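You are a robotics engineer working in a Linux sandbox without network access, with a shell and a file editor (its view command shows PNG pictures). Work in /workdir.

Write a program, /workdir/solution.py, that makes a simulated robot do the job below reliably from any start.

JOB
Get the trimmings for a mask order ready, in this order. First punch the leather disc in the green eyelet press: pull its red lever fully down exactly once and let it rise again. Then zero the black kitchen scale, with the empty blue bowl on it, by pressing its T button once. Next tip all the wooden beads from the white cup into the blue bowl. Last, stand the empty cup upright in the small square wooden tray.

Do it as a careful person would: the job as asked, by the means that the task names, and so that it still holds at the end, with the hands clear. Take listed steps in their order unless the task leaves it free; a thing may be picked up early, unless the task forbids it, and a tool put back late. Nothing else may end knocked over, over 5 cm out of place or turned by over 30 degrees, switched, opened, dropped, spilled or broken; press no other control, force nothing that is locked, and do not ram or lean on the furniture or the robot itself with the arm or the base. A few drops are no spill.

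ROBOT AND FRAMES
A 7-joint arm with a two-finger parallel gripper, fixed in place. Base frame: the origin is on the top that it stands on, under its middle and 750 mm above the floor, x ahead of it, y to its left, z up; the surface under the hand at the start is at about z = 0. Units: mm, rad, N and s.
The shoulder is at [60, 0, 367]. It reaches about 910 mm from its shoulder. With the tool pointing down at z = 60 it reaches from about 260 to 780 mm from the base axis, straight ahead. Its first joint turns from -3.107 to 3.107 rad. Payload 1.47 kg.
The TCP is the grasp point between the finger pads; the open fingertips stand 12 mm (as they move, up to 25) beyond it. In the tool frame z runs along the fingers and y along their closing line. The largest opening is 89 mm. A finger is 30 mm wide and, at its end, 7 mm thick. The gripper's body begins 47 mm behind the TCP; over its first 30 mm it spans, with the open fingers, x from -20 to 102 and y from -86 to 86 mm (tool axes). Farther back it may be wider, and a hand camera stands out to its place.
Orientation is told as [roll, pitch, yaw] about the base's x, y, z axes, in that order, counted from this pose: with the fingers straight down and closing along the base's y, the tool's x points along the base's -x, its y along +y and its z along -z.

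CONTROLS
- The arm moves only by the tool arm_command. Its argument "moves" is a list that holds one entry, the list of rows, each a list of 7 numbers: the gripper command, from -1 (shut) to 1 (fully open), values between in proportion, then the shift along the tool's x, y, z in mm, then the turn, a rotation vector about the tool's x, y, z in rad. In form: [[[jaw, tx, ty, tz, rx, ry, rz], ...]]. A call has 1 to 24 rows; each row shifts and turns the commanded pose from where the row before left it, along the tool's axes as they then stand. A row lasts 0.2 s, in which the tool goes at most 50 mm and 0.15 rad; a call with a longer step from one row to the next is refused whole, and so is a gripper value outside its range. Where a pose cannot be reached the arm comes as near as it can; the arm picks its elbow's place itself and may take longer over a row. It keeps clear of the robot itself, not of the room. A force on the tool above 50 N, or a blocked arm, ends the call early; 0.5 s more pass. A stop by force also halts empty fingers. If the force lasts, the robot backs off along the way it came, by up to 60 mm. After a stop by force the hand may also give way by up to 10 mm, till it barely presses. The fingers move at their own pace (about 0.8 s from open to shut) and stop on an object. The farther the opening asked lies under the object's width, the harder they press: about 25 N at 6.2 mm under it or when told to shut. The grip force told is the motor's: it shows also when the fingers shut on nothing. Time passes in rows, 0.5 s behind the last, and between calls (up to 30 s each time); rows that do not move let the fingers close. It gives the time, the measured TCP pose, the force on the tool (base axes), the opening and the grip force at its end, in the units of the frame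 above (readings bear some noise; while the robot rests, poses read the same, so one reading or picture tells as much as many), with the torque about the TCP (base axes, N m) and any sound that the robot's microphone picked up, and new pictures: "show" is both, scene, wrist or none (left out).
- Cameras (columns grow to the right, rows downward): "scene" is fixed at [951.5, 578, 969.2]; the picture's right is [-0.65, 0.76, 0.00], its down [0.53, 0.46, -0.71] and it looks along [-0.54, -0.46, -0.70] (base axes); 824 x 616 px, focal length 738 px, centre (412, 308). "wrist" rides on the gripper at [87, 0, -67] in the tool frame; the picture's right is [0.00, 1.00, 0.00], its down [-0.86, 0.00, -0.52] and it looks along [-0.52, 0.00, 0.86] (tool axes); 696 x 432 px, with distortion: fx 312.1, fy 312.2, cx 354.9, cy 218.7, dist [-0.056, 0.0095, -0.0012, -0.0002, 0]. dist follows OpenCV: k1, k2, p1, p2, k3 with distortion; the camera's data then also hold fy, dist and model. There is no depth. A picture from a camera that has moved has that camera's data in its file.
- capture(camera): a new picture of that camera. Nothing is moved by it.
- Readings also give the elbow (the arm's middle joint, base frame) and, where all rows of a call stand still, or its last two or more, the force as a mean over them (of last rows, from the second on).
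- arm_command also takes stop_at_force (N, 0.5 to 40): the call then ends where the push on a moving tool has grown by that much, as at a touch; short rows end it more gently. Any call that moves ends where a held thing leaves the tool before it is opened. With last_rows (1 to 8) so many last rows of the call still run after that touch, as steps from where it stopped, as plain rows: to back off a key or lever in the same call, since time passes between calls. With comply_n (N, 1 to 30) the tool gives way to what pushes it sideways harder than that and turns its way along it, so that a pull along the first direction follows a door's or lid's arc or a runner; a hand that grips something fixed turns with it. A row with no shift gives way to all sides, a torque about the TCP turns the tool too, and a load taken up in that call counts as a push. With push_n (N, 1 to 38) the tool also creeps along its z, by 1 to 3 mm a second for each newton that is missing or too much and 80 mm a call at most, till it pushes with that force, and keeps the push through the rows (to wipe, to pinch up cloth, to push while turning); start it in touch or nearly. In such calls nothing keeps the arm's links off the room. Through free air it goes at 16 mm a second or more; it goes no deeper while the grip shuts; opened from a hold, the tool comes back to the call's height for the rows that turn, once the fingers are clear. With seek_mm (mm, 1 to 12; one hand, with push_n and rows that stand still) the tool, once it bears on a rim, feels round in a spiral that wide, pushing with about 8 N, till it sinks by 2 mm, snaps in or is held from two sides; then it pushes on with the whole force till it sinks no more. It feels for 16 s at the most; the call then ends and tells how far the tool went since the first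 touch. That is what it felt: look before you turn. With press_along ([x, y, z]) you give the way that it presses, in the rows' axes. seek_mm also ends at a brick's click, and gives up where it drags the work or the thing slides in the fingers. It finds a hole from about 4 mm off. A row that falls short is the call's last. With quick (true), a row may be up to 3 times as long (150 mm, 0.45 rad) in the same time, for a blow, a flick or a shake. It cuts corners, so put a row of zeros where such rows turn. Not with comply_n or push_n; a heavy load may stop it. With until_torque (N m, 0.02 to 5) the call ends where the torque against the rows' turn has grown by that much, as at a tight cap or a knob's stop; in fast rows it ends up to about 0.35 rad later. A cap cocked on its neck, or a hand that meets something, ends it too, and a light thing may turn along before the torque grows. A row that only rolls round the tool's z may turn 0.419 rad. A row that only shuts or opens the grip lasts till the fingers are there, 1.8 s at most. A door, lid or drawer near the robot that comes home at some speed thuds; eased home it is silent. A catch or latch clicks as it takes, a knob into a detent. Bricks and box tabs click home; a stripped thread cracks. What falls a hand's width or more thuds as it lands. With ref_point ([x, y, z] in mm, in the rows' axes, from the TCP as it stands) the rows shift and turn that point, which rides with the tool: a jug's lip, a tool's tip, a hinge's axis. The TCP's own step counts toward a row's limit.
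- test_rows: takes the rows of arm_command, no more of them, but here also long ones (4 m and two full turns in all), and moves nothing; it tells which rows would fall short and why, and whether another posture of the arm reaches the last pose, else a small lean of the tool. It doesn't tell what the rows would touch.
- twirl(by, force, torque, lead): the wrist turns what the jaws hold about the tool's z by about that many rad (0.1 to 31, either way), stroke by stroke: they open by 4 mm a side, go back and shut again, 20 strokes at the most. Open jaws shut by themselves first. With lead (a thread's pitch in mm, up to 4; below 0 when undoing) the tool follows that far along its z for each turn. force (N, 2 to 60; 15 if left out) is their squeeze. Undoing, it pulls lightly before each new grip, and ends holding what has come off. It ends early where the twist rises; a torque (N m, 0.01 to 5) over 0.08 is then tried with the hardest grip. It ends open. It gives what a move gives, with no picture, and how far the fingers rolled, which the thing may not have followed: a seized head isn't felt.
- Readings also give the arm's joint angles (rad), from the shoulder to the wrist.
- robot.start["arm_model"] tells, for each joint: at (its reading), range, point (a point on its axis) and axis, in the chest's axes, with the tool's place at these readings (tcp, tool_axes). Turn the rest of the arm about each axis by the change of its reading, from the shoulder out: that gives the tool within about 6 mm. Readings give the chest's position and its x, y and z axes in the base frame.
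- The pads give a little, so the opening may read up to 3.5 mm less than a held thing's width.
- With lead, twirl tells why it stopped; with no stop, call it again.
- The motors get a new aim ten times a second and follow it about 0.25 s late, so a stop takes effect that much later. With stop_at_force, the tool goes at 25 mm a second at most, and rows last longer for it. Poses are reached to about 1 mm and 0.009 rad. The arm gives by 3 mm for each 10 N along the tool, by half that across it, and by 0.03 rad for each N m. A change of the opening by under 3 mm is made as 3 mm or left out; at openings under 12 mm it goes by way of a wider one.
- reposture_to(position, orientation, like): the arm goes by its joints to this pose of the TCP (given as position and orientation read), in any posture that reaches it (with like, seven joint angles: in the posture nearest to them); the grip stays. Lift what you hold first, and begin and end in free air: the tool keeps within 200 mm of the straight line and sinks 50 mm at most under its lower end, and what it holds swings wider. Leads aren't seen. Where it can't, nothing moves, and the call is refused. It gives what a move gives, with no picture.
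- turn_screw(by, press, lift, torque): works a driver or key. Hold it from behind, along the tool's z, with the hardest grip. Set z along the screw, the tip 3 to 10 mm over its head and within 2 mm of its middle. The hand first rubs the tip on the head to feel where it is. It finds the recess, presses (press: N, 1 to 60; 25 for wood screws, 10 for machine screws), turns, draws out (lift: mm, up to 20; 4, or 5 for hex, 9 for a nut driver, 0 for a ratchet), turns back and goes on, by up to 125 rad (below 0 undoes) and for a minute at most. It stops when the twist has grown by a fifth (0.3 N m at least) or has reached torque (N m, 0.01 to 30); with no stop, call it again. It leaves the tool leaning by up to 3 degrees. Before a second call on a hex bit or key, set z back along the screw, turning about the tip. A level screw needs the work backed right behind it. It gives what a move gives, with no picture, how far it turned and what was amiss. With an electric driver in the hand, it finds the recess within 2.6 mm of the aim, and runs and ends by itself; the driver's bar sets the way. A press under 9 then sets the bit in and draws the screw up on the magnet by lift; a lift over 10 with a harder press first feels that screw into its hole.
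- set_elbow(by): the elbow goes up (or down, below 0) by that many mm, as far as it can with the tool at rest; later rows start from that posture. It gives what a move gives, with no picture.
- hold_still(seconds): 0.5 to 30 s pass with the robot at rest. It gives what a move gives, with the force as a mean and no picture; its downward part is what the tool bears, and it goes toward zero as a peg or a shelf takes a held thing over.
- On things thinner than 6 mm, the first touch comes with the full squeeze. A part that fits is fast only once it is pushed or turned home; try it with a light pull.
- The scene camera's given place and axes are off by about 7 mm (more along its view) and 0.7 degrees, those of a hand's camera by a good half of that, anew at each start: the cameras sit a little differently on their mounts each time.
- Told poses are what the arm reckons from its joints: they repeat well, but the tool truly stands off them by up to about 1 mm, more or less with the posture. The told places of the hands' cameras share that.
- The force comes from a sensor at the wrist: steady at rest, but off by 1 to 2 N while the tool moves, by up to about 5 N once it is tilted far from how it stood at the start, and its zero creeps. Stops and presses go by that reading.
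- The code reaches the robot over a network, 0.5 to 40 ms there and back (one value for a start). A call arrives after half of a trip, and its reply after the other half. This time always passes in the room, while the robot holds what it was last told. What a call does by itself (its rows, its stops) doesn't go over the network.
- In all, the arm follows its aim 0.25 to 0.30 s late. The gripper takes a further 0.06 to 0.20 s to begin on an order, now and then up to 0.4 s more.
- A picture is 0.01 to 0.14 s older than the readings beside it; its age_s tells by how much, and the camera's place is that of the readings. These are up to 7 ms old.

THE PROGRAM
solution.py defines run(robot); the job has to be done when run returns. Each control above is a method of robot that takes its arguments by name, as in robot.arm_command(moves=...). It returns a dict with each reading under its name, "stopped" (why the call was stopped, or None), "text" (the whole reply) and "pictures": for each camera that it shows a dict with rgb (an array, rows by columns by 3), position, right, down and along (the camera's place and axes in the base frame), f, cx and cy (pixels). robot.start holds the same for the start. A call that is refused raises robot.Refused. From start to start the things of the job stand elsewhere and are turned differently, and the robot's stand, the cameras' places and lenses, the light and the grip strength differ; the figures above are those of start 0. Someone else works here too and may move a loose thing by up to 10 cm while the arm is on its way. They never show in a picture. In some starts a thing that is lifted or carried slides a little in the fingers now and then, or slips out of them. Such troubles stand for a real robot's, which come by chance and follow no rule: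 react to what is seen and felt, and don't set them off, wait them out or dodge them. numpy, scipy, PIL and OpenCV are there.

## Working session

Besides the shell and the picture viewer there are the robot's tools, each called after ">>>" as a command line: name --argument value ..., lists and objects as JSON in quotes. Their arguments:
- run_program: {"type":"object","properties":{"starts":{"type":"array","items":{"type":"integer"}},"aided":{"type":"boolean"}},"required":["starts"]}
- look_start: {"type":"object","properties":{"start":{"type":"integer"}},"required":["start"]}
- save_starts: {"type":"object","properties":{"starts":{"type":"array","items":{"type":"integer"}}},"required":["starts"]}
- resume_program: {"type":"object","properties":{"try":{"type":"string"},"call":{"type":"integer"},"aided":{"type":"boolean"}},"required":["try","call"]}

Start 0 reads:
time_s: 0.0
position: [390.3, 260.1, 551.0]
orientation: [0.001, -0.002, 0.002]
ft_force: [0.0, 0.0, 0.0]
torque: [0.0, 0.0, 0.0]
width: 88.9
grip_force: 0.1
joint angles: [0.599, -0.113, 0.061, 1.517, 0.007, 1.735, -2.482]
elbow: [74.1, 13.0, 664.1]
chest position: [0.0, -0.1, 367.1]
chest axes: [[1.0, -0.0002, 0.0], [0.0002, 1.0, 0.0], [0.0, 0.0, 1.0]]
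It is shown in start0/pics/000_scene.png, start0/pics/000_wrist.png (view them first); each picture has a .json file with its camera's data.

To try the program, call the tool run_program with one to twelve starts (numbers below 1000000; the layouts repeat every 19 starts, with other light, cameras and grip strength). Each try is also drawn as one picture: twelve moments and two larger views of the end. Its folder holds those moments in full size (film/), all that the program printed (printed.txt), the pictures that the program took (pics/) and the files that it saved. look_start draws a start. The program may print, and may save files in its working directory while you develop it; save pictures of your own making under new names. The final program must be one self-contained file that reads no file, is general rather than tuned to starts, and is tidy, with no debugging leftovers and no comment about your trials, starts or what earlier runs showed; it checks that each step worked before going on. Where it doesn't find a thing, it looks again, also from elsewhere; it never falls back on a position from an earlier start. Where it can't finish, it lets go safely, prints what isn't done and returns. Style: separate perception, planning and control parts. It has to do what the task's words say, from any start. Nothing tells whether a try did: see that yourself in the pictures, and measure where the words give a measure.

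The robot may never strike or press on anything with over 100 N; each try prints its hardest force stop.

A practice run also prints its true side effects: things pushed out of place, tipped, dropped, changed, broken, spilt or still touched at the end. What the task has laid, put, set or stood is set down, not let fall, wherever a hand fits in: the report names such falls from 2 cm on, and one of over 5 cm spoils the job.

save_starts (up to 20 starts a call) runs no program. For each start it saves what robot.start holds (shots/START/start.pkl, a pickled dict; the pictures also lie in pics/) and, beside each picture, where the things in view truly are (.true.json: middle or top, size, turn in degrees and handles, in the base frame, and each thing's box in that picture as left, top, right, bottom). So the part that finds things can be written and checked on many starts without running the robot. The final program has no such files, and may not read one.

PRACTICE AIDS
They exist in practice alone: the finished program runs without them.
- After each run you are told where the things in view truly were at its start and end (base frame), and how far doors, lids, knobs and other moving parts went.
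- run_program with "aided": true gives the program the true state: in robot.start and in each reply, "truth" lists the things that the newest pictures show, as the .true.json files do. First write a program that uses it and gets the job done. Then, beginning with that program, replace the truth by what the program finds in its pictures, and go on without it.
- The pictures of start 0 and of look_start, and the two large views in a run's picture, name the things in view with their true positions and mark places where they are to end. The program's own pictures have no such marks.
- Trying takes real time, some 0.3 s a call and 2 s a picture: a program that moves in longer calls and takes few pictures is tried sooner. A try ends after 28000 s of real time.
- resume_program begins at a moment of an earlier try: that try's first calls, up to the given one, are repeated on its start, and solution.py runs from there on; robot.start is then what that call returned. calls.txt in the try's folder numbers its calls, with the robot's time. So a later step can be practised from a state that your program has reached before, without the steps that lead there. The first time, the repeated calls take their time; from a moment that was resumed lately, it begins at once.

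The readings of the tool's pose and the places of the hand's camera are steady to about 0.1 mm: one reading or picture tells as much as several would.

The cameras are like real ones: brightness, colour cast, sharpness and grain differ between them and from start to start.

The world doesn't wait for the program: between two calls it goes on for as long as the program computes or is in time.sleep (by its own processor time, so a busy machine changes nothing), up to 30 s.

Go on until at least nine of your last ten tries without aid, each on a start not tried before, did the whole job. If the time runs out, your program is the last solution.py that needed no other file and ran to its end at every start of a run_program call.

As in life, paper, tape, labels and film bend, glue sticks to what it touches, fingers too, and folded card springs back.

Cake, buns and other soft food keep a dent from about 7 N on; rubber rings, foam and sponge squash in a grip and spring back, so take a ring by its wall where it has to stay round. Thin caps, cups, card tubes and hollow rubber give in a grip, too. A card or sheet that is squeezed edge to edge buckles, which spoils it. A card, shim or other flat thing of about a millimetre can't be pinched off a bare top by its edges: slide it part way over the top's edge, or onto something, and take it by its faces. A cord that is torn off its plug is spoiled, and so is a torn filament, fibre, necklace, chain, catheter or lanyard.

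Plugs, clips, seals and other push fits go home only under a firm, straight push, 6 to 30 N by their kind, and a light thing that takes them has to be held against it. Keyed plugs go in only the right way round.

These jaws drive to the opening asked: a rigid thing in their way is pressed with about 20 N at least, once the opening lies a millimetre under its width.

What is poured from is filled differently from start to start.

```bash
cd /workdir; ls -laR . | head -50; cat start0/pics/*.json; nproc; free -g; python3 -V; pip list 2>/dev/null
```

```text
.:
total 16
drwxr-xr-x  4 agent agent 4096 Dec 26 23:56 .
drwxr-xr-x 22 root  root  4096 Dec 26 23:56 ..
drwxr-xr-x  2 agent agent 4096 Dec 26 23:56 pics
drwxr-xr-x  3 agent agent 4096 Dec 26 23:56 start0

./pics:
total 8
drwxr-xr-x 2 agent agent 4096 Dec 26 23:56 .
drwxr-xr-x 4 agent agent 4096 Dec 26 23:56 ..

./start0:
total 12
drwxr-xr-x 3 agent agent 4096 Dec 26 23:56 .
drwxr-xr-x 4 agent agent 4096 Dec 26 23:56 ..
drwxr-xr-x 2 agent agent 4096 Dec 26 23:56 pics

./start0/pics:
total 1248
drwxr-xr-x 2 agent agent   4096 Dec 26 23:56 .
drwxr-xr-x 3 agent agent   4096 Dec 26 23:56 ..
-rw-r--r-- 1 agent agent    194 Jan  1  1970 000_scene.json
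-rw-r--r-- 1 agent agent 827046 Jan  1  1970 000_scene.png
-rw-r--r-- 1 agent agent    271 Jan  1  1970 000_wrist.json
-rw-r--r-- 1 agent agent 433979 Jan  1  1970 000_wrist.png
{"position": [951.5, 578.0, 969.2], "right": [-0.6511, 0.759, 0.0], "down": [0.5343, 0.4583, -0.7103], "along": [-0.5391, -0.4625, -0.7039], "f": 737.5, "cx": 412.0, "cy": 308.0, "age_s": 0.025}{"position": [302.8, 259.8, 617.0], "right": [0.0006, 1.0, 0.0023], "down": [0.8552, -0.0017, 0.5182], "along": [0.5182, 0.0016, -0.8552], "f": 312.1, "cx": 354.9, "cy": 218.7, "fy": 312.2, "dist": [-0.056, 0.0095, -0.0012, -0.0002, 0], "model": "radial", "age_s": 0.041}2
               total        used        free      shared  buff/cache   available
Mem:               3           0           3           0           0           3
Swap:              0           0           0
Python 3.13.15
```

View /workdir/start0/pics/000_scene.png

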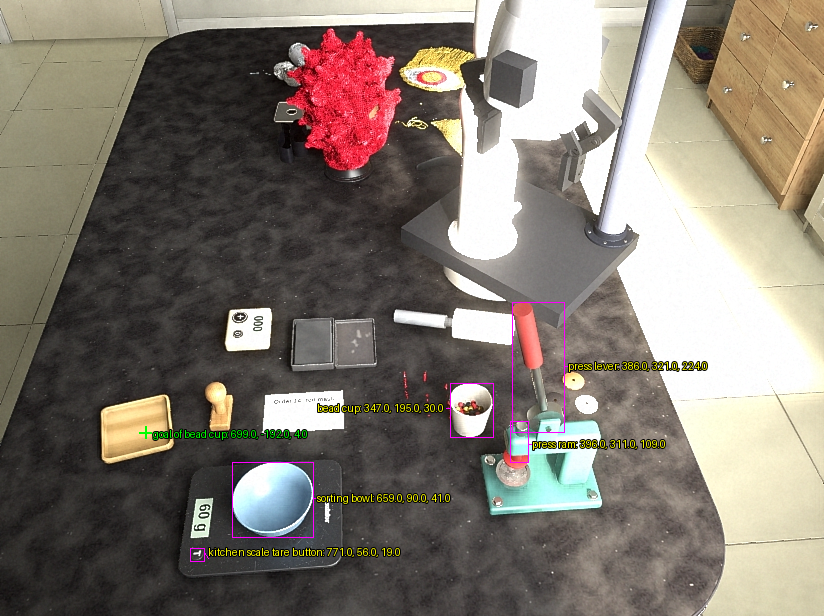

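View /workdir/start0/pics/000_wrist.png

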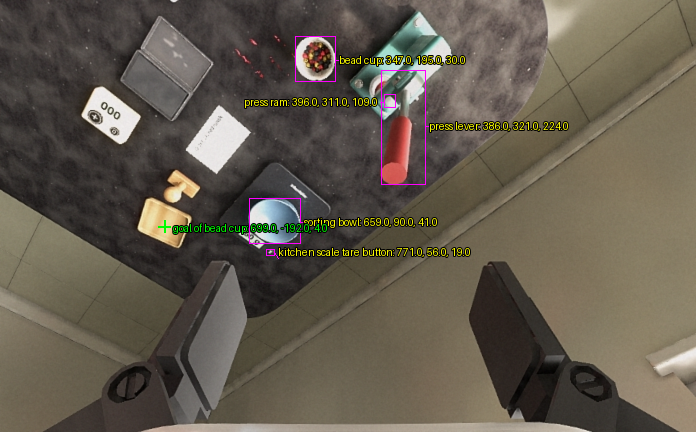

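>>> save_starts --starts '[0,1,2,3,4,5,6,7,8,9,10,11,12,13,14,15,16,17,18,19]'

```text
shots/0: start.pkl, pics/000_scene.true.json, pics/000_wrist.true.json
shots/1: start.pkl, pics/000_scene.true.json, pics/000_wrist.true.json
shots/2: start.pkl, pics/000_scene.true.json, pics/000_wrist.true.json
shots/3: start.pkl, pics/000_scene.true.json, pics/000_wrist.true.json
shots/4: start.pkl, pics/000_scene.true.json, pics/000_wrist.true.json
shots/5: start.pkl, pics/000_scene.true.json, pics/000_wrist.true.json
shots/6: start.pkl, pics/000_scene.true.json, pics/000_wrist.true.json
shots/7: start.pkl, pics/000_scene.true.json, pics/000_wrist.true.json
shots/8: start.pkl, pics/000_scene.true.json, pics/000_wrist.true.json
shots/9: start.pkl, pics/000_scene.true.json, pics/000_wrist.true.json
shots/10: start.pkl, pics/000_scene.true.json, pics/000_wrist.true.json
shots/11: start.pkl, pics/000_scene.true.json, pics/000_wrist.true.json
shots/12: start.pkl, pics/000_scene.true.json, pics/000_wrist.true.json
shots/13: start.pkl, pics/000_scene.true.json, pics/000_wrist.true.json
shots/14: start.pkl, pics/000_scene.true.json, pics/000_wrist.true.json
shots/15: start.pkl, pics/000_scene.true.json, pics/000_wrist.true.json
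shots/16: start.pkl, pics/000_scene.true.json, pics/000_wrist.true.json
shots/17: start.pkl, pics/000_scene.true.json, pics/000_wrist.true.json
shots/18: start.pkl, pics/000_scene.true.json, pics/000_wrist.true.json
shots/19: start.pkl, pics/000_scene.true.json, pics/000_wrist.true.json
```

```bash
cd /workdir; ls -R shots | head -30; cat shots/0/pics/*.true.json; python3 -c "
import pickle
d=pickle.load(open('shots/0/start.pkl','rb'))
for k,v in d.items():
    if k=='pictures':
        for c,p in v.items(): print(c,{a:(b if a!='rgb' else b.shape) for a,b in p.items()})
    else: print(k,':',v)
"; python3 -c "
import numpy,scipy,cv2,PIL;print(numpy.__version__,scipy.__version__,cv2.__version__,PIL.__version__)"
```

```text
shots:
0
1
10
11
12
13
14
15
16
17
18
19
2
3
4
5
6
7
8
9

shots/0:
pics
start.pkl

shots/0/pics:
000_scene.json
000_scene.png
000_scene.true.json
{"time_s": 0.0, "things": [{"name": "press lever", "centre": [386.0, 321.0, 224.0], "handles": [[407.0, 300.0, 334.0]], "moves": "turns", "axis": [0.71, 0.71, 0.0], "pivot": [375.0, 332.0, 165.0], "now": -0.0, "shut_open": [0.0, 65.0], "box": [512, 302, 564, 432]}, {"name": "kitchen scale tare button", "centre": [771.0, 56.0, 19.0], "handles": [[771.0, 56.0, 21.0]], "moves": "slides", "axis": [0.0, 0.0, -1.0], "now": -0.0, "shut_open": [0.0, 2.0], "box": [190, 548, 204, 561]}, {"name": "bead cup", "centre": [347.0, 195.0, 30.0], "size": [66.0, 64.0, 60.0], "yaw": 11.0, "tilt": 0, "foot_top_z": [0.0, 60.0], "box": [450, 383, 493, 437]}, {"name": "sorting bowl", "centre": [659.0, 90.0, 41.0], "size": [110.0, 107.0, 46.0], "yaw": 45.0, "tilt": 0, "foot_top_z": [18.0, 64.0], "box": [232, 462, 313, 537]}, {"name": "wooden tray", "top": [699.0, -192.0, 4.0], "size": [92.0, 92.0], "yaw": -32.0}, {"name": "press ram",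 "centre": [396.0, 311.0, 109.0], "moves": "slides", "axis": [0.0, 0.0, -1.0], "now": -0.0, "shut_open": [0.0, 24.0], "box": [510, 421, 528, 462]}]}{"time_s": 0.0, "things": [{"name": "press lever", "centre": [386.0, 321.0, 224.0], "handles": [[407.0, 300.0, 334.0]], "moves": "turns", "axis": [0.71, 0.71, 0.0], "pivot": [375.0, 332.0, 165.0], "now": -0.0, "shut_open": [0.0, 65.0], "box": [381, 70, 425, 184]}, {"name": "kitchen scale tare button", "centre": [771.0, 56.0, 19.0], "handles": [[771.0, 56.0, 21.0]], "moves": "slides", "axis": [0.0, 0.0, -1.0], "now": -0.0, "shut_open": [0.0, 2.0], "box": [266, 249, 274, 255]}, {"name": "bead cup", "centre": [347.0, 195.0, 30.0], "size": [66.0, 64.0, 60.0], "yaw": 11.0, "tilt": 0, "foot_top_z": [0.0, 60.0], "box": [295, 36, 335, 81]}, {"name": "sorting bowl", "centre": [659.0, 90.0, 41.0], "size": [110.0, 107.0, 46.0], "yaw": 45.0, "tilt": 0, "foot_top_z": [18.0, 64.0], "box": [249, 198, 300, 243]}, {"name": "wooden tray", "top": [699.0, -192.0, 4.0], "size": [92.0, 92.0], "yaw": -32.0}, {"name": "press ram", "centre": [396.0, 311.0, 109.0], "moves": "slides", "axis": [0.0, 0.0, -1.0], "now": -0.0, "shut_open": [0.0, 24.0], "box": [384, 94, 395, 107]}]}stopped : None
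text : time_s: 0.0
position: [390.3, 260.1, 551.0]
orientation: [0.001, -0.002, 0.002]
ft_force: [0.0, 0.0, 0.0]
torque: [0.0, 0.0, 0.0]
width: 88.9
grip_force: 0.1
joint angles: [0.599, -0.113, 0.061, 1.517, 0.007, 1.735, -2.482]
elbow: [74.1, 13.0, 664.1]
chest position: [0.0, -0.1, 367.1]
chest axes: [[1.0, -0.0002, 0.0], [0.0002, 1.0, 0.0], [0.0, 0.0, 1.0]]
time_s : 0.0
position : [390.3, 260.1, 551.0]
orientation : [0.001, -0.002, 0.002]
ft_force : [0.0, 0.0, 0.0]
torque : [0.0, 0.0, 0.0]
width : 88.9
grip_force : 0.1
joint angles : [0.599, -0.113, 0.061, 1.517, 0.007, 1.735, -2.482]
elbow : [74.1, 13.0, 664.1]
chest position : [0.0, -0.1, 367.1]
chest axes : [[1.0, -0.0002, 0.0], [0.0002, 1.0, 0.0], [0.0, 0.0, 1.0]]
scene {'position': array([951.5, 578. , 969.2]), 'right': array([-0.6511,  0.759 ,  0.    ]), 'down': array([ 0.5343,  0.4583, -0.7103]), 'along': array([-0.5391, -0.4625, -0.7039]), 'f': 737.5, 'cx': 412.0, 'cy': 308.0, 'age_s': 0.025, 'rgb': (616, 824, 3)}
wrist {'position': array([302.8, 259.8, 617. ]), 'right': array([6.0e-04, 1.0e+00, 2.3e-03]), 'down': array([ 0.8552, -0.0017,  0.5182]), 'along': array([ 0.5182,  0.0016, -0.8552]), 'f': 312.1, 'cx': 354.9, 'cy': 218.7, 'fy': 312.2, 'dist': array([-0.056 ,  0.0095, -0.0012, -0.0002,  0.    ]), 'model': 'radial', 'age_s': 0.041, 'rgb': (432, 696, 3)}
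arm_model : {'at': [0.59865, -0.11414, 0.06126, 1.51756, 0.00768, 1.73521, -2.48221], 'range': [[-3.05433, 3.05433], [-2.02458, 2.05949], [-3.05433, 3.05433], [-0.05236, 3.15905], [-3.05433, 3.05433], [-1.65806, 3.10669], [-3.05433, 3.05433]], 'point': [[60.0, 0.0, 0.0], [60.0, 0.0, 0.0], [32.4, -18.8, 291.1], [73.6, 13.2, 297.1], [329.8, 213.0, 430.5], [329.8, 213.0, 430.5], [389.9, 259.8, 333.7]], 'axis': [[0.0, 0.0, 1.0], [-0.5636, 0.8261, 0.0], [-0.0941, -0.0642, 0.9935], [-0.6128, 0.7902, -0.007], [0.7785, 0.6051, 0.1664], [-0.6138, 0.7895, 0.0006], [0.0019, 0.0022, -1.0]], 'slides': [False, False, False, False, False, False, False], 'tcp': [390.2, 260.2, 183.9], 'tool_axes': [[-1.0, -0.0015, -0.0019], [-0.0015, 1.0, 0.0022], [0.0019, 0.0022, -1.0]]}
2.3.5 1.16.1 4.12.0 12.3.0
```

```bash
cd /workdir; cat > summ.py <<'E'
import pickle,json,numpy as np,cv2
ims=[];ws=[]
for s in range(20):
    d=pickle.load(open(f'shots/{s}/start.pkl','rb'))
    t=json.load(open(f'shots/{s}/pics/000_scene.true.json'))['things']
    print('---',s,d['position'],d['orientation'],d['chest position'],d['joint angles'], 'cam',d['pictures']['scene']['position'],d['pictures']['scene']['f'],d['pictures']['scene']['rgb'].shape)
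    for x in t:
        print('   ',{k:v for k,v in x.items() if k not in('box','moves','now')})
    ims.append(d['pictures']['scene']['rgb'][...,::-1]);ws.append(d['pictures']['wrist']['rgb'][...,::-1])
for k in range(5):
    a=ims[4*k:4*k+4]
    cv2.imwrite(f'pics/sc{k}.png',np.vstack([np.hstack(a[:2]),np.hstack(a[2:])]))
for k in range(4):
    a=(ws+ws)[6*k:6*k+6]
    cv2.imwrite(f'pics/wr{k}.png',np.vstack([np.hstack(a[:2]),np.hstack(a[2:4]),np.hstack(a[4:])]))
E
python3 summ.py
```

```text
--- 0 [390.3, 260.1, 551.0] [0.001, -0.002, 0.002] [0.0, -0.1, 367.1] [0.599, -0.113, 0.061, 1.517, 0.007, 1.735, -2.482] cam [951.5 578.  969.2] 737.5 (616, 824, 3)
    {'name': 'press lever', 'centre': [386.0, 321.0, 224.0], 'handles': [[407.0, 300.0, 334.0]], 'axis': [0.71, 0.71, 0.0], 'pivot': [375.0, 332.0, 165.0], 'shut_open': [0.0, 65.0]}
    {'name': 'kitchen scale tare button', 'centre': [771.0, 56.0, 19.0], 'handles': [[771.0, 56.0, 21.0]], 'axis': [0.0, 0.0, -1.0], 'shut_open': [0.0, 2.0]}
    {'name': 'bead cup', 'centre': [347.0, 195.0, 30.0], 'size': [66.0, 64.0, 60.0], 'yaw': 11.0, 'tilt': 0, 'foot_top_z': [0.0, 60.0]}
    {'name': 'sorting bowl', 'centre': [659.0, 90.0, 41.0], 'size': [110.0, 107.0, 46.0], 'yaw': 45.0, 'tilt': 0, 'foot_top_z': [18.0, 64.0]}
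    {'name': 'wooden tray', 'top': [699.0, -192.0, 4.0], 'size': [92.0, 92.0], 'yaw': -32.0}
    {'name': 'press ram', 'centre': [396.0, 311.0, 109.0], 'axis': [0.0, 0.0, -1.0], 'shut_open': [0.0, 24.0]}
--- 1 [464.0, -177.3, 513.8] [0.0, 0.0, 0.0] [0.0, -0.1, 366.9] [-0.532, -0.086, 0.112, 1.597, 0.009, 1.628, 2.719] cam [ 995.4 -492.7  909.7] 521.0 (616, 824, 3)
    {'name': 'press lever', 'centre': [500.0, 254.0, 224.0], 'handles': [[500.0, 225.0, 334.0]], 'axis': [1.0, 0.0, 0.0], 'pivot': [500.0, 270.0, 165.0], 'shut_open': [0.0, 65.0]}
    {'name': 'kitchen scale tare button', 'centre': [585.0, -206.0, 19.0], 'handles': [[585.0, -206.0, 21.0]], 'axis': [0.0, 0.0, -1.0], 'shut_open': [0.0, 2.0]}
    {'name': 'bead cup', 'centre': [376.0, 144.0, 30.0], 'size': [66.0, 64.0, 60.0], 'yaw': 159.0, 'tilt': 0, 'foot_top_z': [0.0, 60.0]}
    {'name': 'sorting bowl', 'centre': [530.0, -102.0, 41.0], 'size': [110.0, 107.0, 46.0], 'yaw': 0.0, 'tilt': 0, 'foot_top_z': [18.0, 64.0]}
    {'name': 'wooden tray', 'top': [618.0, -364.0, 4.0], 'size': [92.0, 92.0], 'yaw': -114.0}
--- 2 [296.1, 355.8, 566.3] [0.0, 0.0, 0.0] [0.1, -0.0, 366.9] [0.881, -0.065, 0.098, 1.417, 0.007, 1.789, -2.161] cam [ 686.3 -385.  1110.4] 522.6 (616, 824, 3)
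    {'name': 'press lever', 'centre': [386.0, 392.0, 224.0], 'handles': [[407.0, 371.0, 334.0]], 'axis': [0.71, 0.71, 0.0], 'pivot': [375.0, 403.0, 165.0], 'shut_open': [0.0, 65.0]}
    {'name': 'kitchen scale tare button', 'centre': [771.0, 126.0, 19.0], 'handles': [[771.0, 126.0, 21.0]], 'axis': [0.0, 0.0, -1.0], 'shut_open': [0.0, 2.0]}
    {'name': 'bead cup', 'centre': [350.0, 227.0, 30.0], 'size': [66.0, 64.0, 60.0], 'yaw': -84.0, 'tilt': 0, 'foot_top_z': [0.0, 60.0]}
    {'name': 'sorting bowl', 'centre': [659.0, 161.0, 41.0], 'size': [110.0, 107.0, 46.0], 'yaw': 45.0, 'tilt': 0, 'foot_top_z': [18.0, 64.0]}
    {'name': 'wooden tray', 'top': [827.0, -40.0, 4.0], 'size': [92.0, 92.0], 'yaw': 46.0}
--- 3 [313.2, -68.4, 540.3] [0.0, -0.002, 0.003] [-0.1, 0.1, 367.0] [-1.323, -0.827, 0.501, 1.948, 0.389, 1.927, 2.313] cam [-68.1 535.4 872.3] 846.2 (616, 824, 3)
    {'name': 'press lever', 'centre': [500.0, 254.0, 224.0], 'handles': [[500.0, 225.0, 334.0]], 'axis': [1.0, 0.0, 0.0], 'pivot': [500.0, 270.0, 165.0], 'shut_open': [0.0, 65.0]}
    {'name': 'kitchen scale tare button', 'centre': [585.0, -206.0, 19.0], 'handles': [[585.0, -206.0, 21.0]], 'axis': [0.0, 0.0, -1.0], 'shut_open': [0.0, 2.0]}
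    {'name': 'bead cup', 'centre': [551.0, 107.0, 30.0], 'size': [66.0, 64.0, 60.0], 'yaw': -65.0, 'tilt': 0, 'foot_top_z': [0.0, 60.0]}
    {'name': 'sorting bowl', 'centre': [530.0, -102.0, 41.0], 'size': [110.0, 107.0, 46.0], 'yaw': 0.0, 'tilt': 0, 'foot_top_z': [18.0, 64.0]}
    {'name': 'wooden tray', 'top': [610.0, -428.0, 4.0], 'size': [92.0, 92.0], 'yaw': 152.0}
--- 4 [420.0, 159.7, 581.1] [0.0, -0.002, 0.0] [-0.1, 0.1, 367.1] [1.492, -0.265, -0.843, 1.459, -0.206, 1.854, -2.534] cam [1124.7  -77.1 1144.5] 552.4 (616, 824, 3)
    {'name': 'press lever', 'centre': [421.0, 357.0, 224.0], 'handles': [[442.0, 336.0, 334.0]], 'axis': [0.71, 0.71, 0.0], 'pivot': [410.0, 368.0, 165.0], 'shut_open': [0.0, 65.0]}
    {'name': 'kitchen scale tare button', 'centre': [807.0, 91.0, 19.0], 'handles': [[807.0, 91.0, 21.0]], 'axis': [0.0, 0.0, -1.0], 'shut_open': [0.0, 2.0]}
    {'name': 'bead cup', 'centre': [535.0, 210.0, 30.0], 'size': [66.0, 64.0, 60.0], 'yaw': -175.0, 'tilt': 0, 'foot_top_z': [0.0, 60.0]}
    {'name': 'sorting bowl', 'centre': [694.0, 126.0, 41.0], 'size': [110.0, 107.0, 46.0], 'yaw': 45.0, 'tilt': 0, 'foot_top_z': [18.0, 64.0]}
    {'name': 'wooden tray', 'top': [795.0, -315.0, 4.0], 'size': [92.0, 92.0], 'yaw': 62.0}
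--- 5 [399.0, 234.7, 512.1] [0.0, 0.0, 0.0] [-0.0, -0.0, 367.0] [0.735, -0.185, -0.112, 1.705, -0.021, 1.62, -2.517] cam [ 922.2  648.4 1011.3] 732.9 (616, 824, 3)
    {'name': 'press lever', 'centre': [386.0, 392.0, 224.0], 'handles': [[407.0, 371.0, 334.0]], 'axis': [0.71, 0.71, 0.0], 'pivot': [375.0, 403.0, 165.0], 'shut_open': [0.0, 65.0]}
    {'name': 'kitchen scale tare button', 'centre': [771.0, 126.0, 19.0], 'handles': [[771.0, 126.0, 21.0]], 'axis': [0.0, 0.0, -1.0], 'shut_open': [0.0, 2.0]}
    {'name': 'bead cup', 'centre': [373.0, 242.0, 30.0], 'size': [66.0, 64.0, 60.0], 'yaw': -121.0, 'tilt': 0, 'foot_top_z': [0.0, 60.0]}
    {'name': 'sorting bowl', 'centre': [659.0, 161.0, 41.0], 'size': [110.0, 107.0, 46.0], 'yaw': 45.0, 'tilt': 0, 'foot_top_z': [18.0, 64.0]}
    {'name': 'wooden tray', 'top': [839.0, 13.0, 4.0], 'size': [92.0, 92.0], 'yaw': 85.0}
    {'name': 'press ram', 'centre': [396.0, 382.0, 109.0], 'axis': [0.0, 0.0, -1.0], 'shut_open': [0.0, 24.0]}
--- 6 [462.2, -204.2, 546.4] [0.0, 0.002, -0.002] [-0.1, 0.1, 366.9] [-0.461, -0.009, -0.009, 1.414, 0.0, 1.737, 2.674] cam [ 974.9  454.5 1102. ] 668.5 (616, 824, 3)
    {'name': 'press lever', 'centre': [421.0, 357.0, 224.0], 'handles': [[442.0, 336.0, 334.0]], 'axis': [0.71, 0.71, 0.0], 'pivot': [410.0, 368.0, 165.0], 'shut_open': [0.0, 65.0]}
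    {'name': 'kitchen scale tare button', 'centre': [807.0, 91.0, 19.0], 'handles': [[807.0, 91.0, 21.0]], 'axis': [0.0, 0.0, -1.0], 'shut_open': [0.0, 2.0]}
    {'name': 'bead cup', 'centre': [316.0, 259.0, 30.0], 'size': [66.0, 64.0, 60.0], 'yaw': -150.0, 'tilt': 0, 'foot_top_z': [0.0, 60.0]}
    {'name': 'sorting bowl', 'centre': [694.0, 126.0, 41.0], 'size': [110.0, 107.0, 46.0], 'yaw': 45.0, 'tilt': 0, 'foot_top_z': [18.0, 64.0]}
    {'name': 'wooden tray', 'top': [899.0, -26.0, 4.0], 'size': [92.0, 92.0], 'yaw': -54.0}
--- 7 [379.9, -94.8, 538.8] [-0.002, 0.0, 0.0] [0.1, -0.1, 367.1] [-1.812, -0.859, 0.757, 1.772, 0.606, 1.99, 2.161] cam [ 761.7  521.4 1107.3] 705.3 (616, 824, 3)
    {'name': 'press lever', 'centre': [386.0, 392.0, 224.0], 'handles': [[407.0, 371.0, 334.0]], 'axis': [0.71, 0.71, 0.0], 'pivot': [375.0, 403.0, 165.0], 'shut_open': [0.0, 65.0]}
    {'name': 'kitchen scale tare button', 'centre': [771.0, 126.0, 19.0], 'handles': [[771.0, 126.0, 21.0]], 'axis': [0.0, 0.0, -1.0], 'shut_open': [0.0, 2.0]}
    {'name': 'bead cup', 'centre': [238.0, 269.0, 30.0], 'size': [66.0, 64.0, 60.0], 'yaw': 163.0, 'tilt': 0, 'foot_top_z': [0.0, 60.0]}
    {'name': 'sorting bowl', 'centre': [659.0, 161.0, 41.0], 'size': [110.0, 107.0, 46.0], 'yaw': 45.0, 'tilt': 0, 'foot_top_z': [18.0, 64.0]}
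    {'name': 'wooden tray', 'top': [612.0, -225.0, 4.0], 'size': [92.0, 92.0], 'yaw': -58.0}
--- 8 [390.9, 23.3, 601.5] [0.0, -0.002, 0.002] [-0.2, 0.1, 366.9] [-1.651, -0.805, 0.75, 1.485, 0.651, 2.194, 2.482] cam [1127.5    4.1  964.5] 553.2 (616, 824, 3)
    {'name': 'press lever', 'centre': [386.0, 392.0, 224.0], 'handles': [[407.0, 371.0, 334.0]], 'axis': [0.71, 0.71, 0.0], 'pivot': [375.0, 403.0, 165.0], 'shut_open': [0.0, 65.0]}
    {'name': 'kitchen scale tare button', 'centre': [771.0, 126.0, 19.0], 'handles': [[771.0, 126.0, 21.0]], 'axis': [0.0, 0.0, -1.0], 'shut_open': [0.0, 2.0]}
    {'name': 'bead cup', 'centre': [502.0, 266.0, 30.0], 'size': [66.0, 64.0, 60.0], 'yaw': -49.0, 'tilt': 0, 'foot_top_z': [0.0, 60.0]}
    {'name': 'sorting bowl', 'centre': [659.0, 161.0, 41.0], 'size': [110.0, 107.0, 46.0], 'yaw': 45.0, 'tilt': 0, 'foot_top_z': [18.0, 64.0]}
    {'name': 'wooden tray', 'top': [689.0, -108.0, 4.0], 'size': [92.0, 92.0], 'yaw': 19.0}
--- 9 [394.1, 242.5, 581.3] [0.0, 0.0, 0.002] [-0.0, -0.0, 367.1] [0.511, -0.087, 0.106, 1.393, 0.009, 1.836, -2.524] cam [1054.1  733.4  793.2] 724.8 (616, 824, 3)
    {'name': 'press lever', 'centre': [386.0, 392.0, 224.0], 'handles': [[407.0, 371.0, 334.0]], 'axis': [0.71, 0.71, 0.0], 'pivot': [375.0, 403.0, 165.0], 'shut_open': [0.0, 65.0]}
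    {'name': 'kitchen scale tare button', 'centre': [771.0, 127.0, 19.0], 'handles': [[771.0, 127.0, 21.0]], 'axis': [0.0, 0.0, -1.0], 'shut_open': [0.0, 2.0]}
    {'name': 'bead cup', 'centre': [351.0, 205.0, 30.0], 'size': [66.0, 64.0, 60.0], 'yaw': 86.0, 'tilt': 0, 'foot_top_z': [0.0, 60.0]}
    {'name': 'sorting bowl', 'centre': [659.0, 161.0, 41.0], 'size': [110.0, 107.0, 46.0], 'yaw': 45.0, 'tilt': 0, 'foot_top_z': [18.0, 64.0]}
    {'name': 'wooden tray', 'top': [794.0, -105.0, 4.0], 'size': [92.0, 92.0], 'yaw': -99.0}
--- 10 [372.0, -1.8, 582.5] [0.0, 0.0, 0.0] [0.0, -0.1, 366.9] [1.426, -0.752, -0.689, 1.646, -0.515, 2.059, -2.517] cam [1245.4  299.5  895.4] 622.5 (616, 824, 3)
    {'name': 'press lever', 'centre': [386.0, 392.0, 224.0], 'handles': [[407.0, 371.0, 334.0]], 'axis': [0.71, 0.71, 0.0], 'pivot': [375.0, 403.0, 165.0], 'shut_open': [0.0, 65.0]}
    {'name': 'kitchen scale tare button', 'centre': [771.0, 126.0, 19.0], 'handles': [[771.0, 126.0, 21.0]], 'axis': [0.0, 0.0, -1.0], 'shut_open': [0.0, 2.0]}
    {'name': 'bead cup', 'centre': [430.0, 215.0, 30.0], 'size': [66.0, 64.0, 60.0], 'yaw': 96.0, 'tilt': 0, 'foot_top_z': [0.0, 60.0]}
    {'name': 'sorting bowl', 'centre': [659.0, 161.0, 41.0], 'size': [110.0, 107.0, 46.0], 'yaw': 45.0, 'tilt': 0, 'foot_top_z': [18.0, 64.0]}
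    {'name': 'wooden tray', 'top': [695.0, -261.0, 4.0], 'size': [92.0, 92.0], 'yaw': 101.0}
--- 11 [389.2, -38.8, 576.8] [-0.002, 0.0, -0.002] [-0.0, -0.1, 367.1] [-1.752, -0.829, 0.749, 1.606, 0.625, 2.112, 2.309] cam [951.8 713.6 999.2] 690.0 (616, 824, 3)
    {'name': 'press lever', 'centre': [386.0, 392.0, 224.0], 'handles': [[407.0, 371.0, 334.0]], 'axis': [0.71, 0.71, 0.0], 'pivot': [375.0, 403.0, 165.0], 'shut_open': [0.0, 65.0]}
    {'name': 'kitchen scale tare button', 'centre': [771.0, 126.0, 19.0], 'handles': [[771.0, 126.0, 21.0]], 'axis': [0.0, 0.0, -1.0], 'shut_open': [0.0, 2.0]}
    {'name': 'bead cup', 'centre': [586.0, 308.0, 30.0], 'size': [66.0, 64.0, 60.0], 'yaw': 153.0, 'tilt': 0, 'foot_top_z': [0.0, 60.0]}
    {'name': 'sorting bowl', 'centre': [659.0, 161.0, 41.0], 'size': [110.0, 107.0, 46.0], 'yaw': 45.0, 'tilt': 0, 'foot_top_z': [18.0, 64.0]}
    {'name': 'wooden tray', 'top': [870.0, -74.0, 4.0], 'size': [92.0, 92.0], 'yaw': -27.0}
--- 12 [314.1, 260.0, 519.8] [0.0, 0.0, 0.002] [0.0, -0.0, 367.0] [0.698, -0.337, 0.075, 1.824, 0.024, 1.655, -2.372] cam [1066.3  311.   831.8] 809.7 (616, 824, 3)
    {'name': 'press lever', 'centre': [500.0, 254.0, 224.0], 'handles': [[500.0, 225.0, 334.0]], 'axis': [1.0, 0.0, 0.0], 'pivot': [500.0, 270.0, 165.0], 'shut_open': [0.0, 65.0]}
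    {'name': 'kitchen scale tare button', 'centre': [585.0, -206.0, 19.0], 'handles': [[585.0, -206.0, 21.0]], 'axis': [0.0, 0.0, -1.0], 'shut_open': [0.0, 2.0]}
    {'name': 'bead cup', 'centre': [456.0, 146.0, 30.0], 'size': [66.0, 64.0, 60.0], 'yaw': -26.0, 'tilt': 0, 'foot_top_z': [0.0, 60.0]}
    {'name': 'sorting bowl', 'centre': [530.0, -102.0, 41.0], 'size': [110.0, 107.0, 46.0], 'yaw': 0.0, 'tilt': 0, 'foot_top_z': [18.0, 64.0]}
    {'name': 'wooden tray', 'top': [344.0, -400.0, 4.0], 'size': [92.0, 92.0], 'yaw': 153.0}
--- 13 [320.1, -233.5, 561.2] [-0.001, 0.0, 0.0] [-0.1, -0.1, 367.2] [-0.707, -0.332, -0.017, 1.695, -0.007, 1.778, 2.417] cam [987.2 340.7 961. ] 726.4 (616, 824, 3)
    {'name': 'press lever', 'centre': [500.0, 254.0, 224.0], 'handles': [[500.0, 225.0, 334.0]], 'axis': [1.0, 0.0, 0.0], 'pivot': [500.0, 270.0, 165.0], 'shut_open': [0.0, 65.0]}
    {'name': 'kitchen scale tare button', 'centre': [585.0, -206.0, 19.0], 'handles': [[585.0, -206.0, 21.0]], 'axis': [0.0, 0.0, -1.0], 'shut_open': [0.0, 2.0]}
    {'name': 'bead cup', 'centre': [419.0, 196.0, 30.0], 'size': [66.0, 64.0, 60.0], 'yaw': -52.0, 'tilt': 0, 'foot_top_z': [0.0, 60.0]}
    {'name': 'sorting bowl', 'centre': [530.0, -102.0, 41.0], 'size': [110.0, 107.0, 46.0], 'yaw': 0.0, 'tilt': 0, 'foot_top_z': [18.0, 64.0]}
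    {'name': 'wooden tray', 'top': [620.0, -317.0, 4.0], 'size': [92.0, 92.0], 'yaw': -43.0}
--- 14 [468.2, 257.4, 529.0] [0.0, 0.0, 0.002] [-0.1, -0.2, 367.1] [0.401, 0.086, 0.175, 1.356, -0.016, 1.7, -2.569] cam [940.1 585.9 836.6] 705.4 (616, 824, 3)
    {'name': 'press lever', 'centre': [500.0, 254.0, 224.0], 'handles': [[500.0, 225.0, 334.0]], 'axis': [1.0, 0.0, 0.0], 'pivot': [500.0, 270.0, 165.0], 'shut_open': [0.0, 65.0]}
    {'name': 'kitchen scale tare button', 'centre': [585.0, -206.0, 19.0], 'handles': [[585.0, -206.0, 21.0]], 'axis': [0.0, 0.0, -1.0], 'shut_open': [0.0, 2.0]}
    {'name': 'bead cup', 'centre': [569.0, 131.0, 30.0], 'size': [66.0, 64.0, 60.0], 'yaw': -52.0, 'tilt': 0, 'foot_top_z': [0.0, 60.0]}
    {'name': 'sorting bowl', 'centre': [530.0, -102.0, 41.0], 'size': [110.0, 107.0, 46.0], 'yaw': 0.0, 'tilt': 0, 'foot_top_z': [18.0, 64.0]}
    {'name': 'wooden tray', 'top': [596.0, -439.0, 4.0], 'size': [92.0, 92.0], 'yaw': -178.0}
    {'name': 'press ram', 'centre': [500.0, 240.0, 109.0], 'axis': [0.0, 0.0, -1.0], 'shut_open': [0.0, 24.0]}
--- 15 [254.2, 387.0, 524.9] [0.0, 0.0, 0.0] [0.1, -0.0, 367.1] [0.997, -0.103, 0.101, 1.583, 0.01, 1.66, -2.044] cam [1293.6   43.2 1350.3] 768.0 (616, 824, 3)
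    {'name': 'press lever', 'centre': [386.0, 392.0, 224.0], 'handles': [[407.0, 371.0, 334.0]], 'axis': [0.71, 0.71, 0.0], 'pivot': [375.0, 403.0, 165.0], 'shut_open': [0.0, 65.0]}
    {'name': 'kitchen scale tare button', 'centre': [771.0, 127.0, 19.0], 'handles': [[771.0, 127.0, 21.0]], 'axis': [0.0, 0.0, -1.0], 'shut_open': [0.0, 2.0]}
    {'name': 'bead cup', 'centre': [506.0, 343.0, 30.0], 'size': [66.0, 64.0, 60.0], 'yaw': 7.0, 'tilt': 0, 'foot_top_z': [0.0, 60.0]}
    {'name': 'sorting bowl', 'centre': [659.0, 161.0, 41.0], 'size': [110.0, 107.0, 46.0], 'yaw': 45.0, 'tilt': 0, 'foot_top_z': [18.0, 64.0]}
    {'name': 'wooden tray', 'top': [680.0, -223.0, 4.0], 'size': [92.0, 92.0], 'yaw': 112.0}
    {'name': 'press ram', 'centre': [396.0, 382.0, 109.0], 'axis': [0.0, 0.0, -1.0], 'shut_open': [0.0, 24.0]}
--- 16 [318.9, 269.6, 498.4] [0.0, 0.0, -0.002] [0.0, -0.1, 367.0] [0.707, -0.325, 0.079, 1.876, 0.026, 1.59, -2.36] cam [ 834.2  624.8 1085.6] 695.6 (616, 824, 3)
    {'name': 'press lever', 'centre': [386.0, 392.0, 224.0], 'handles': [[407.0, 371.0, 334.0]], 'axis': [0.71, 0.71, 0.0], 'pivot': [375.0, 403.0, 165.0], 'shut_open': [0.0, 65.0]}
    {'name': 'kitchen scale tare button', 'centre': [771.0, 126.0, 19.0], 'handles': [[771.0, 126.0, 21.0]], 'axis': [0.0, 0.0, -1.0], 'shut_open': [0.0, 2.0]}
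    {'name': 'bead cup', 'centre': [482.0, 206.0, 30.0], 'size': [66.0, 64.0, 60.0], 'yaw': 93.0, 'tilt': 0, 'foot_top_z': [0.0, 60.0]}
    {'name': 'sorting bowl', 'centre': [659.0, 161.0, 41.0], 'size': [110.0, 107.0, 46.0], 'yaw': 45.0, 'tilt': 0, 'foot_top_z': [18.0, 64.0]}
    {'name': 'wooden tray', 'top': [743.0, -182.0, 4.0], 'size': [92.0, 92.0], 'yaw': -77.0}
    {'name': 'press ram', 'centre': [396.0, 382.0, 109.0], 'axis': [0.0, 0.0, -1.0], 'shut_open': [0.0, 24.0]}
    {'name': 'leather disc', 'centre': [396.0, 382.0, 75.0], 'size': [36.0, 36.0, 4.0], 'yaw': 45.0, 'tilt': 0, 'foot_top_z': [72.0, 77.0]}
--- 17 [401.4, 6.5, 538.6] [0.002, -0.002, 0.0] [0.0, -0.1, 366.9] [1.501, -0.806, -0.778, 1.759, -0.579, 1.951, -2.478] cam [ 956.8 -660.5  760.8] 615.7 (616, 824, 3)
    {'name': 'press lever', 'centre': [500.0, 254.0, 224.0], 'handles': [[500.0, 225.0, 334.0]], 'axis': [1.0, 0.0, 0.0], 'pivot': [500.0, 270.0, 165.0], 'shut_open': [0.0, 65.0]}
    {'name': 'kitchen scale tare button', 'centre': [585.0, -206.0, 19.0], 'handles': [[585.0, -206.0, 21.0]], 'axis': [0.0, 0.0, -1.0], 'shut_open': [0.0, 2.0]}
    {'name': 'bead cup', 'centre': [421.0, 280.0, 30.0], 'size': [66.0, 64.0, 60.0], 'yaw': 90.0, 'tilt': 0, 'foot_top_z': [0.0, 60.0]}
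    {'name': 'sorting bowl', 'centre': [530.0, -102.0, 41.0], 'size': [110.0, 107.0, 46.0], 'yaw': 0.0, 'tilt': 0, 'foot_top_z': [18.0, 64.0]}
    {'name': 'wooden tray', 'top': [385.0, -400.0, 4.0], 'size': [92.0, 92.0], 'yaw': 171.0}
--- 18 [355.1, 308.8, 514.2] [-0.002, 0.0, 0.0] [0.1, 0.0, 367.2] [0.679, -0.133, 0.117, 1.644, 0.014, 1.628, -2.347] cam [1017.2 -622.8  799.6] 489.1 (616, 824, 3)
    {'name': 'press lever', 'centre': [386.0, 392.0, 224.0], 'handles': [[407.0, 371.0, 334.0]], 'axis': [0.71, 0.71, 0.0], 'pivot': [375.0, 403.0, 165.0], 'shut_open': [0.0, 65.0]}
    {'name': 'kitchen scale tare button', 'centre': [771.0, 126.0, 19.0], 'handles': [[771.0, 126.0, 21.0]], 'axis': [0.0, 0.0, -1.0], 'shut_open': [0.0, 2.0]}
    {'name': 'bead cup', 'centre': [276.0, 307.0, 30.0], 'size': [66.0, 64.0, 60.0], 'yaw': 55.0, 'tilt': 0, 'foot_top_z': [0.0, 60.0]}
    {'name': 'sorting bowl', 'centre': [659.0, 161.0, 41.0], 'size': [110.0, 107.0, 46.0], 'yaw': 45.0, 'tilt': 0, 'foot_top_z': [18.0, 64.0]}
    {'name': 'wooden tray', 'top': [630.0, -313.0, 4.0], 'size': [92.0, 92.0], 'yaw': -101.0}
    {'name': 'press ram', 'centre': [396.0, 382.0, 109.0], 'axis': [0.0, 0.0, -1.0], 'shut_open': [0.0, 24.0]}
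    {'name': 'leather disc', 'centre': [396.0, 382.0, 75.0], 'size': [36.0, 36.0, 4.0], 'yaw': 45.0, 'tilt': 0, 'foot_top_z': [72.0, 77.0]}
--- 19 [320.1, 16.5, 540.1] [0.0, 0.0, -0.002] [0.0, 0.0, 367.1] [-1.429, -1.03, 0.565, 1.911, 0.564, 2.107, 2.34] cam [1559.3 -253.6  931. ] 780.5 (616, 824, 3)
    {'name': 'press lever', 'centre': [386.0, 321.0, 224.0], 'handles': [[407.0, 300.0, 334.0]], 'axis': [0.71, 0.71, 0.0], 'pivot': [375.0, 332.0, 165.0], 'shut_open': [0.0, 65.0]}
    {'name': 'kitchen scale tare button', 'centre': [771.0, 56.0, 19.0], 'handles': [[771.0, 56.0, 21.0]], 'axis': [0.0, 0.0, -1.0], 'shut_open': [0.0, 2.0]}
    {'name': 'bead cup', 'centre': [347.0, 195.0, 30.0], 'size': [66.0, 64.0, 60.0], 'yaw': 11.0, 'tilt': 0, 'foot_top_z': [0.0, 60.0]}
    {'name': 'sorting bowl', 'centre': [659.0, 90.0, 41.0], 'size': [110.0, 107.0, 46.0], 'yaw': 45.0, 'tilt': 0, 'foot_top_z': [18.0, 64.0]}
    {'name': 'wooden tray', 'top': [699.0, -192.0, 4.0], 'size': [92.0, 92.0], 'yaw': -32.0}
```

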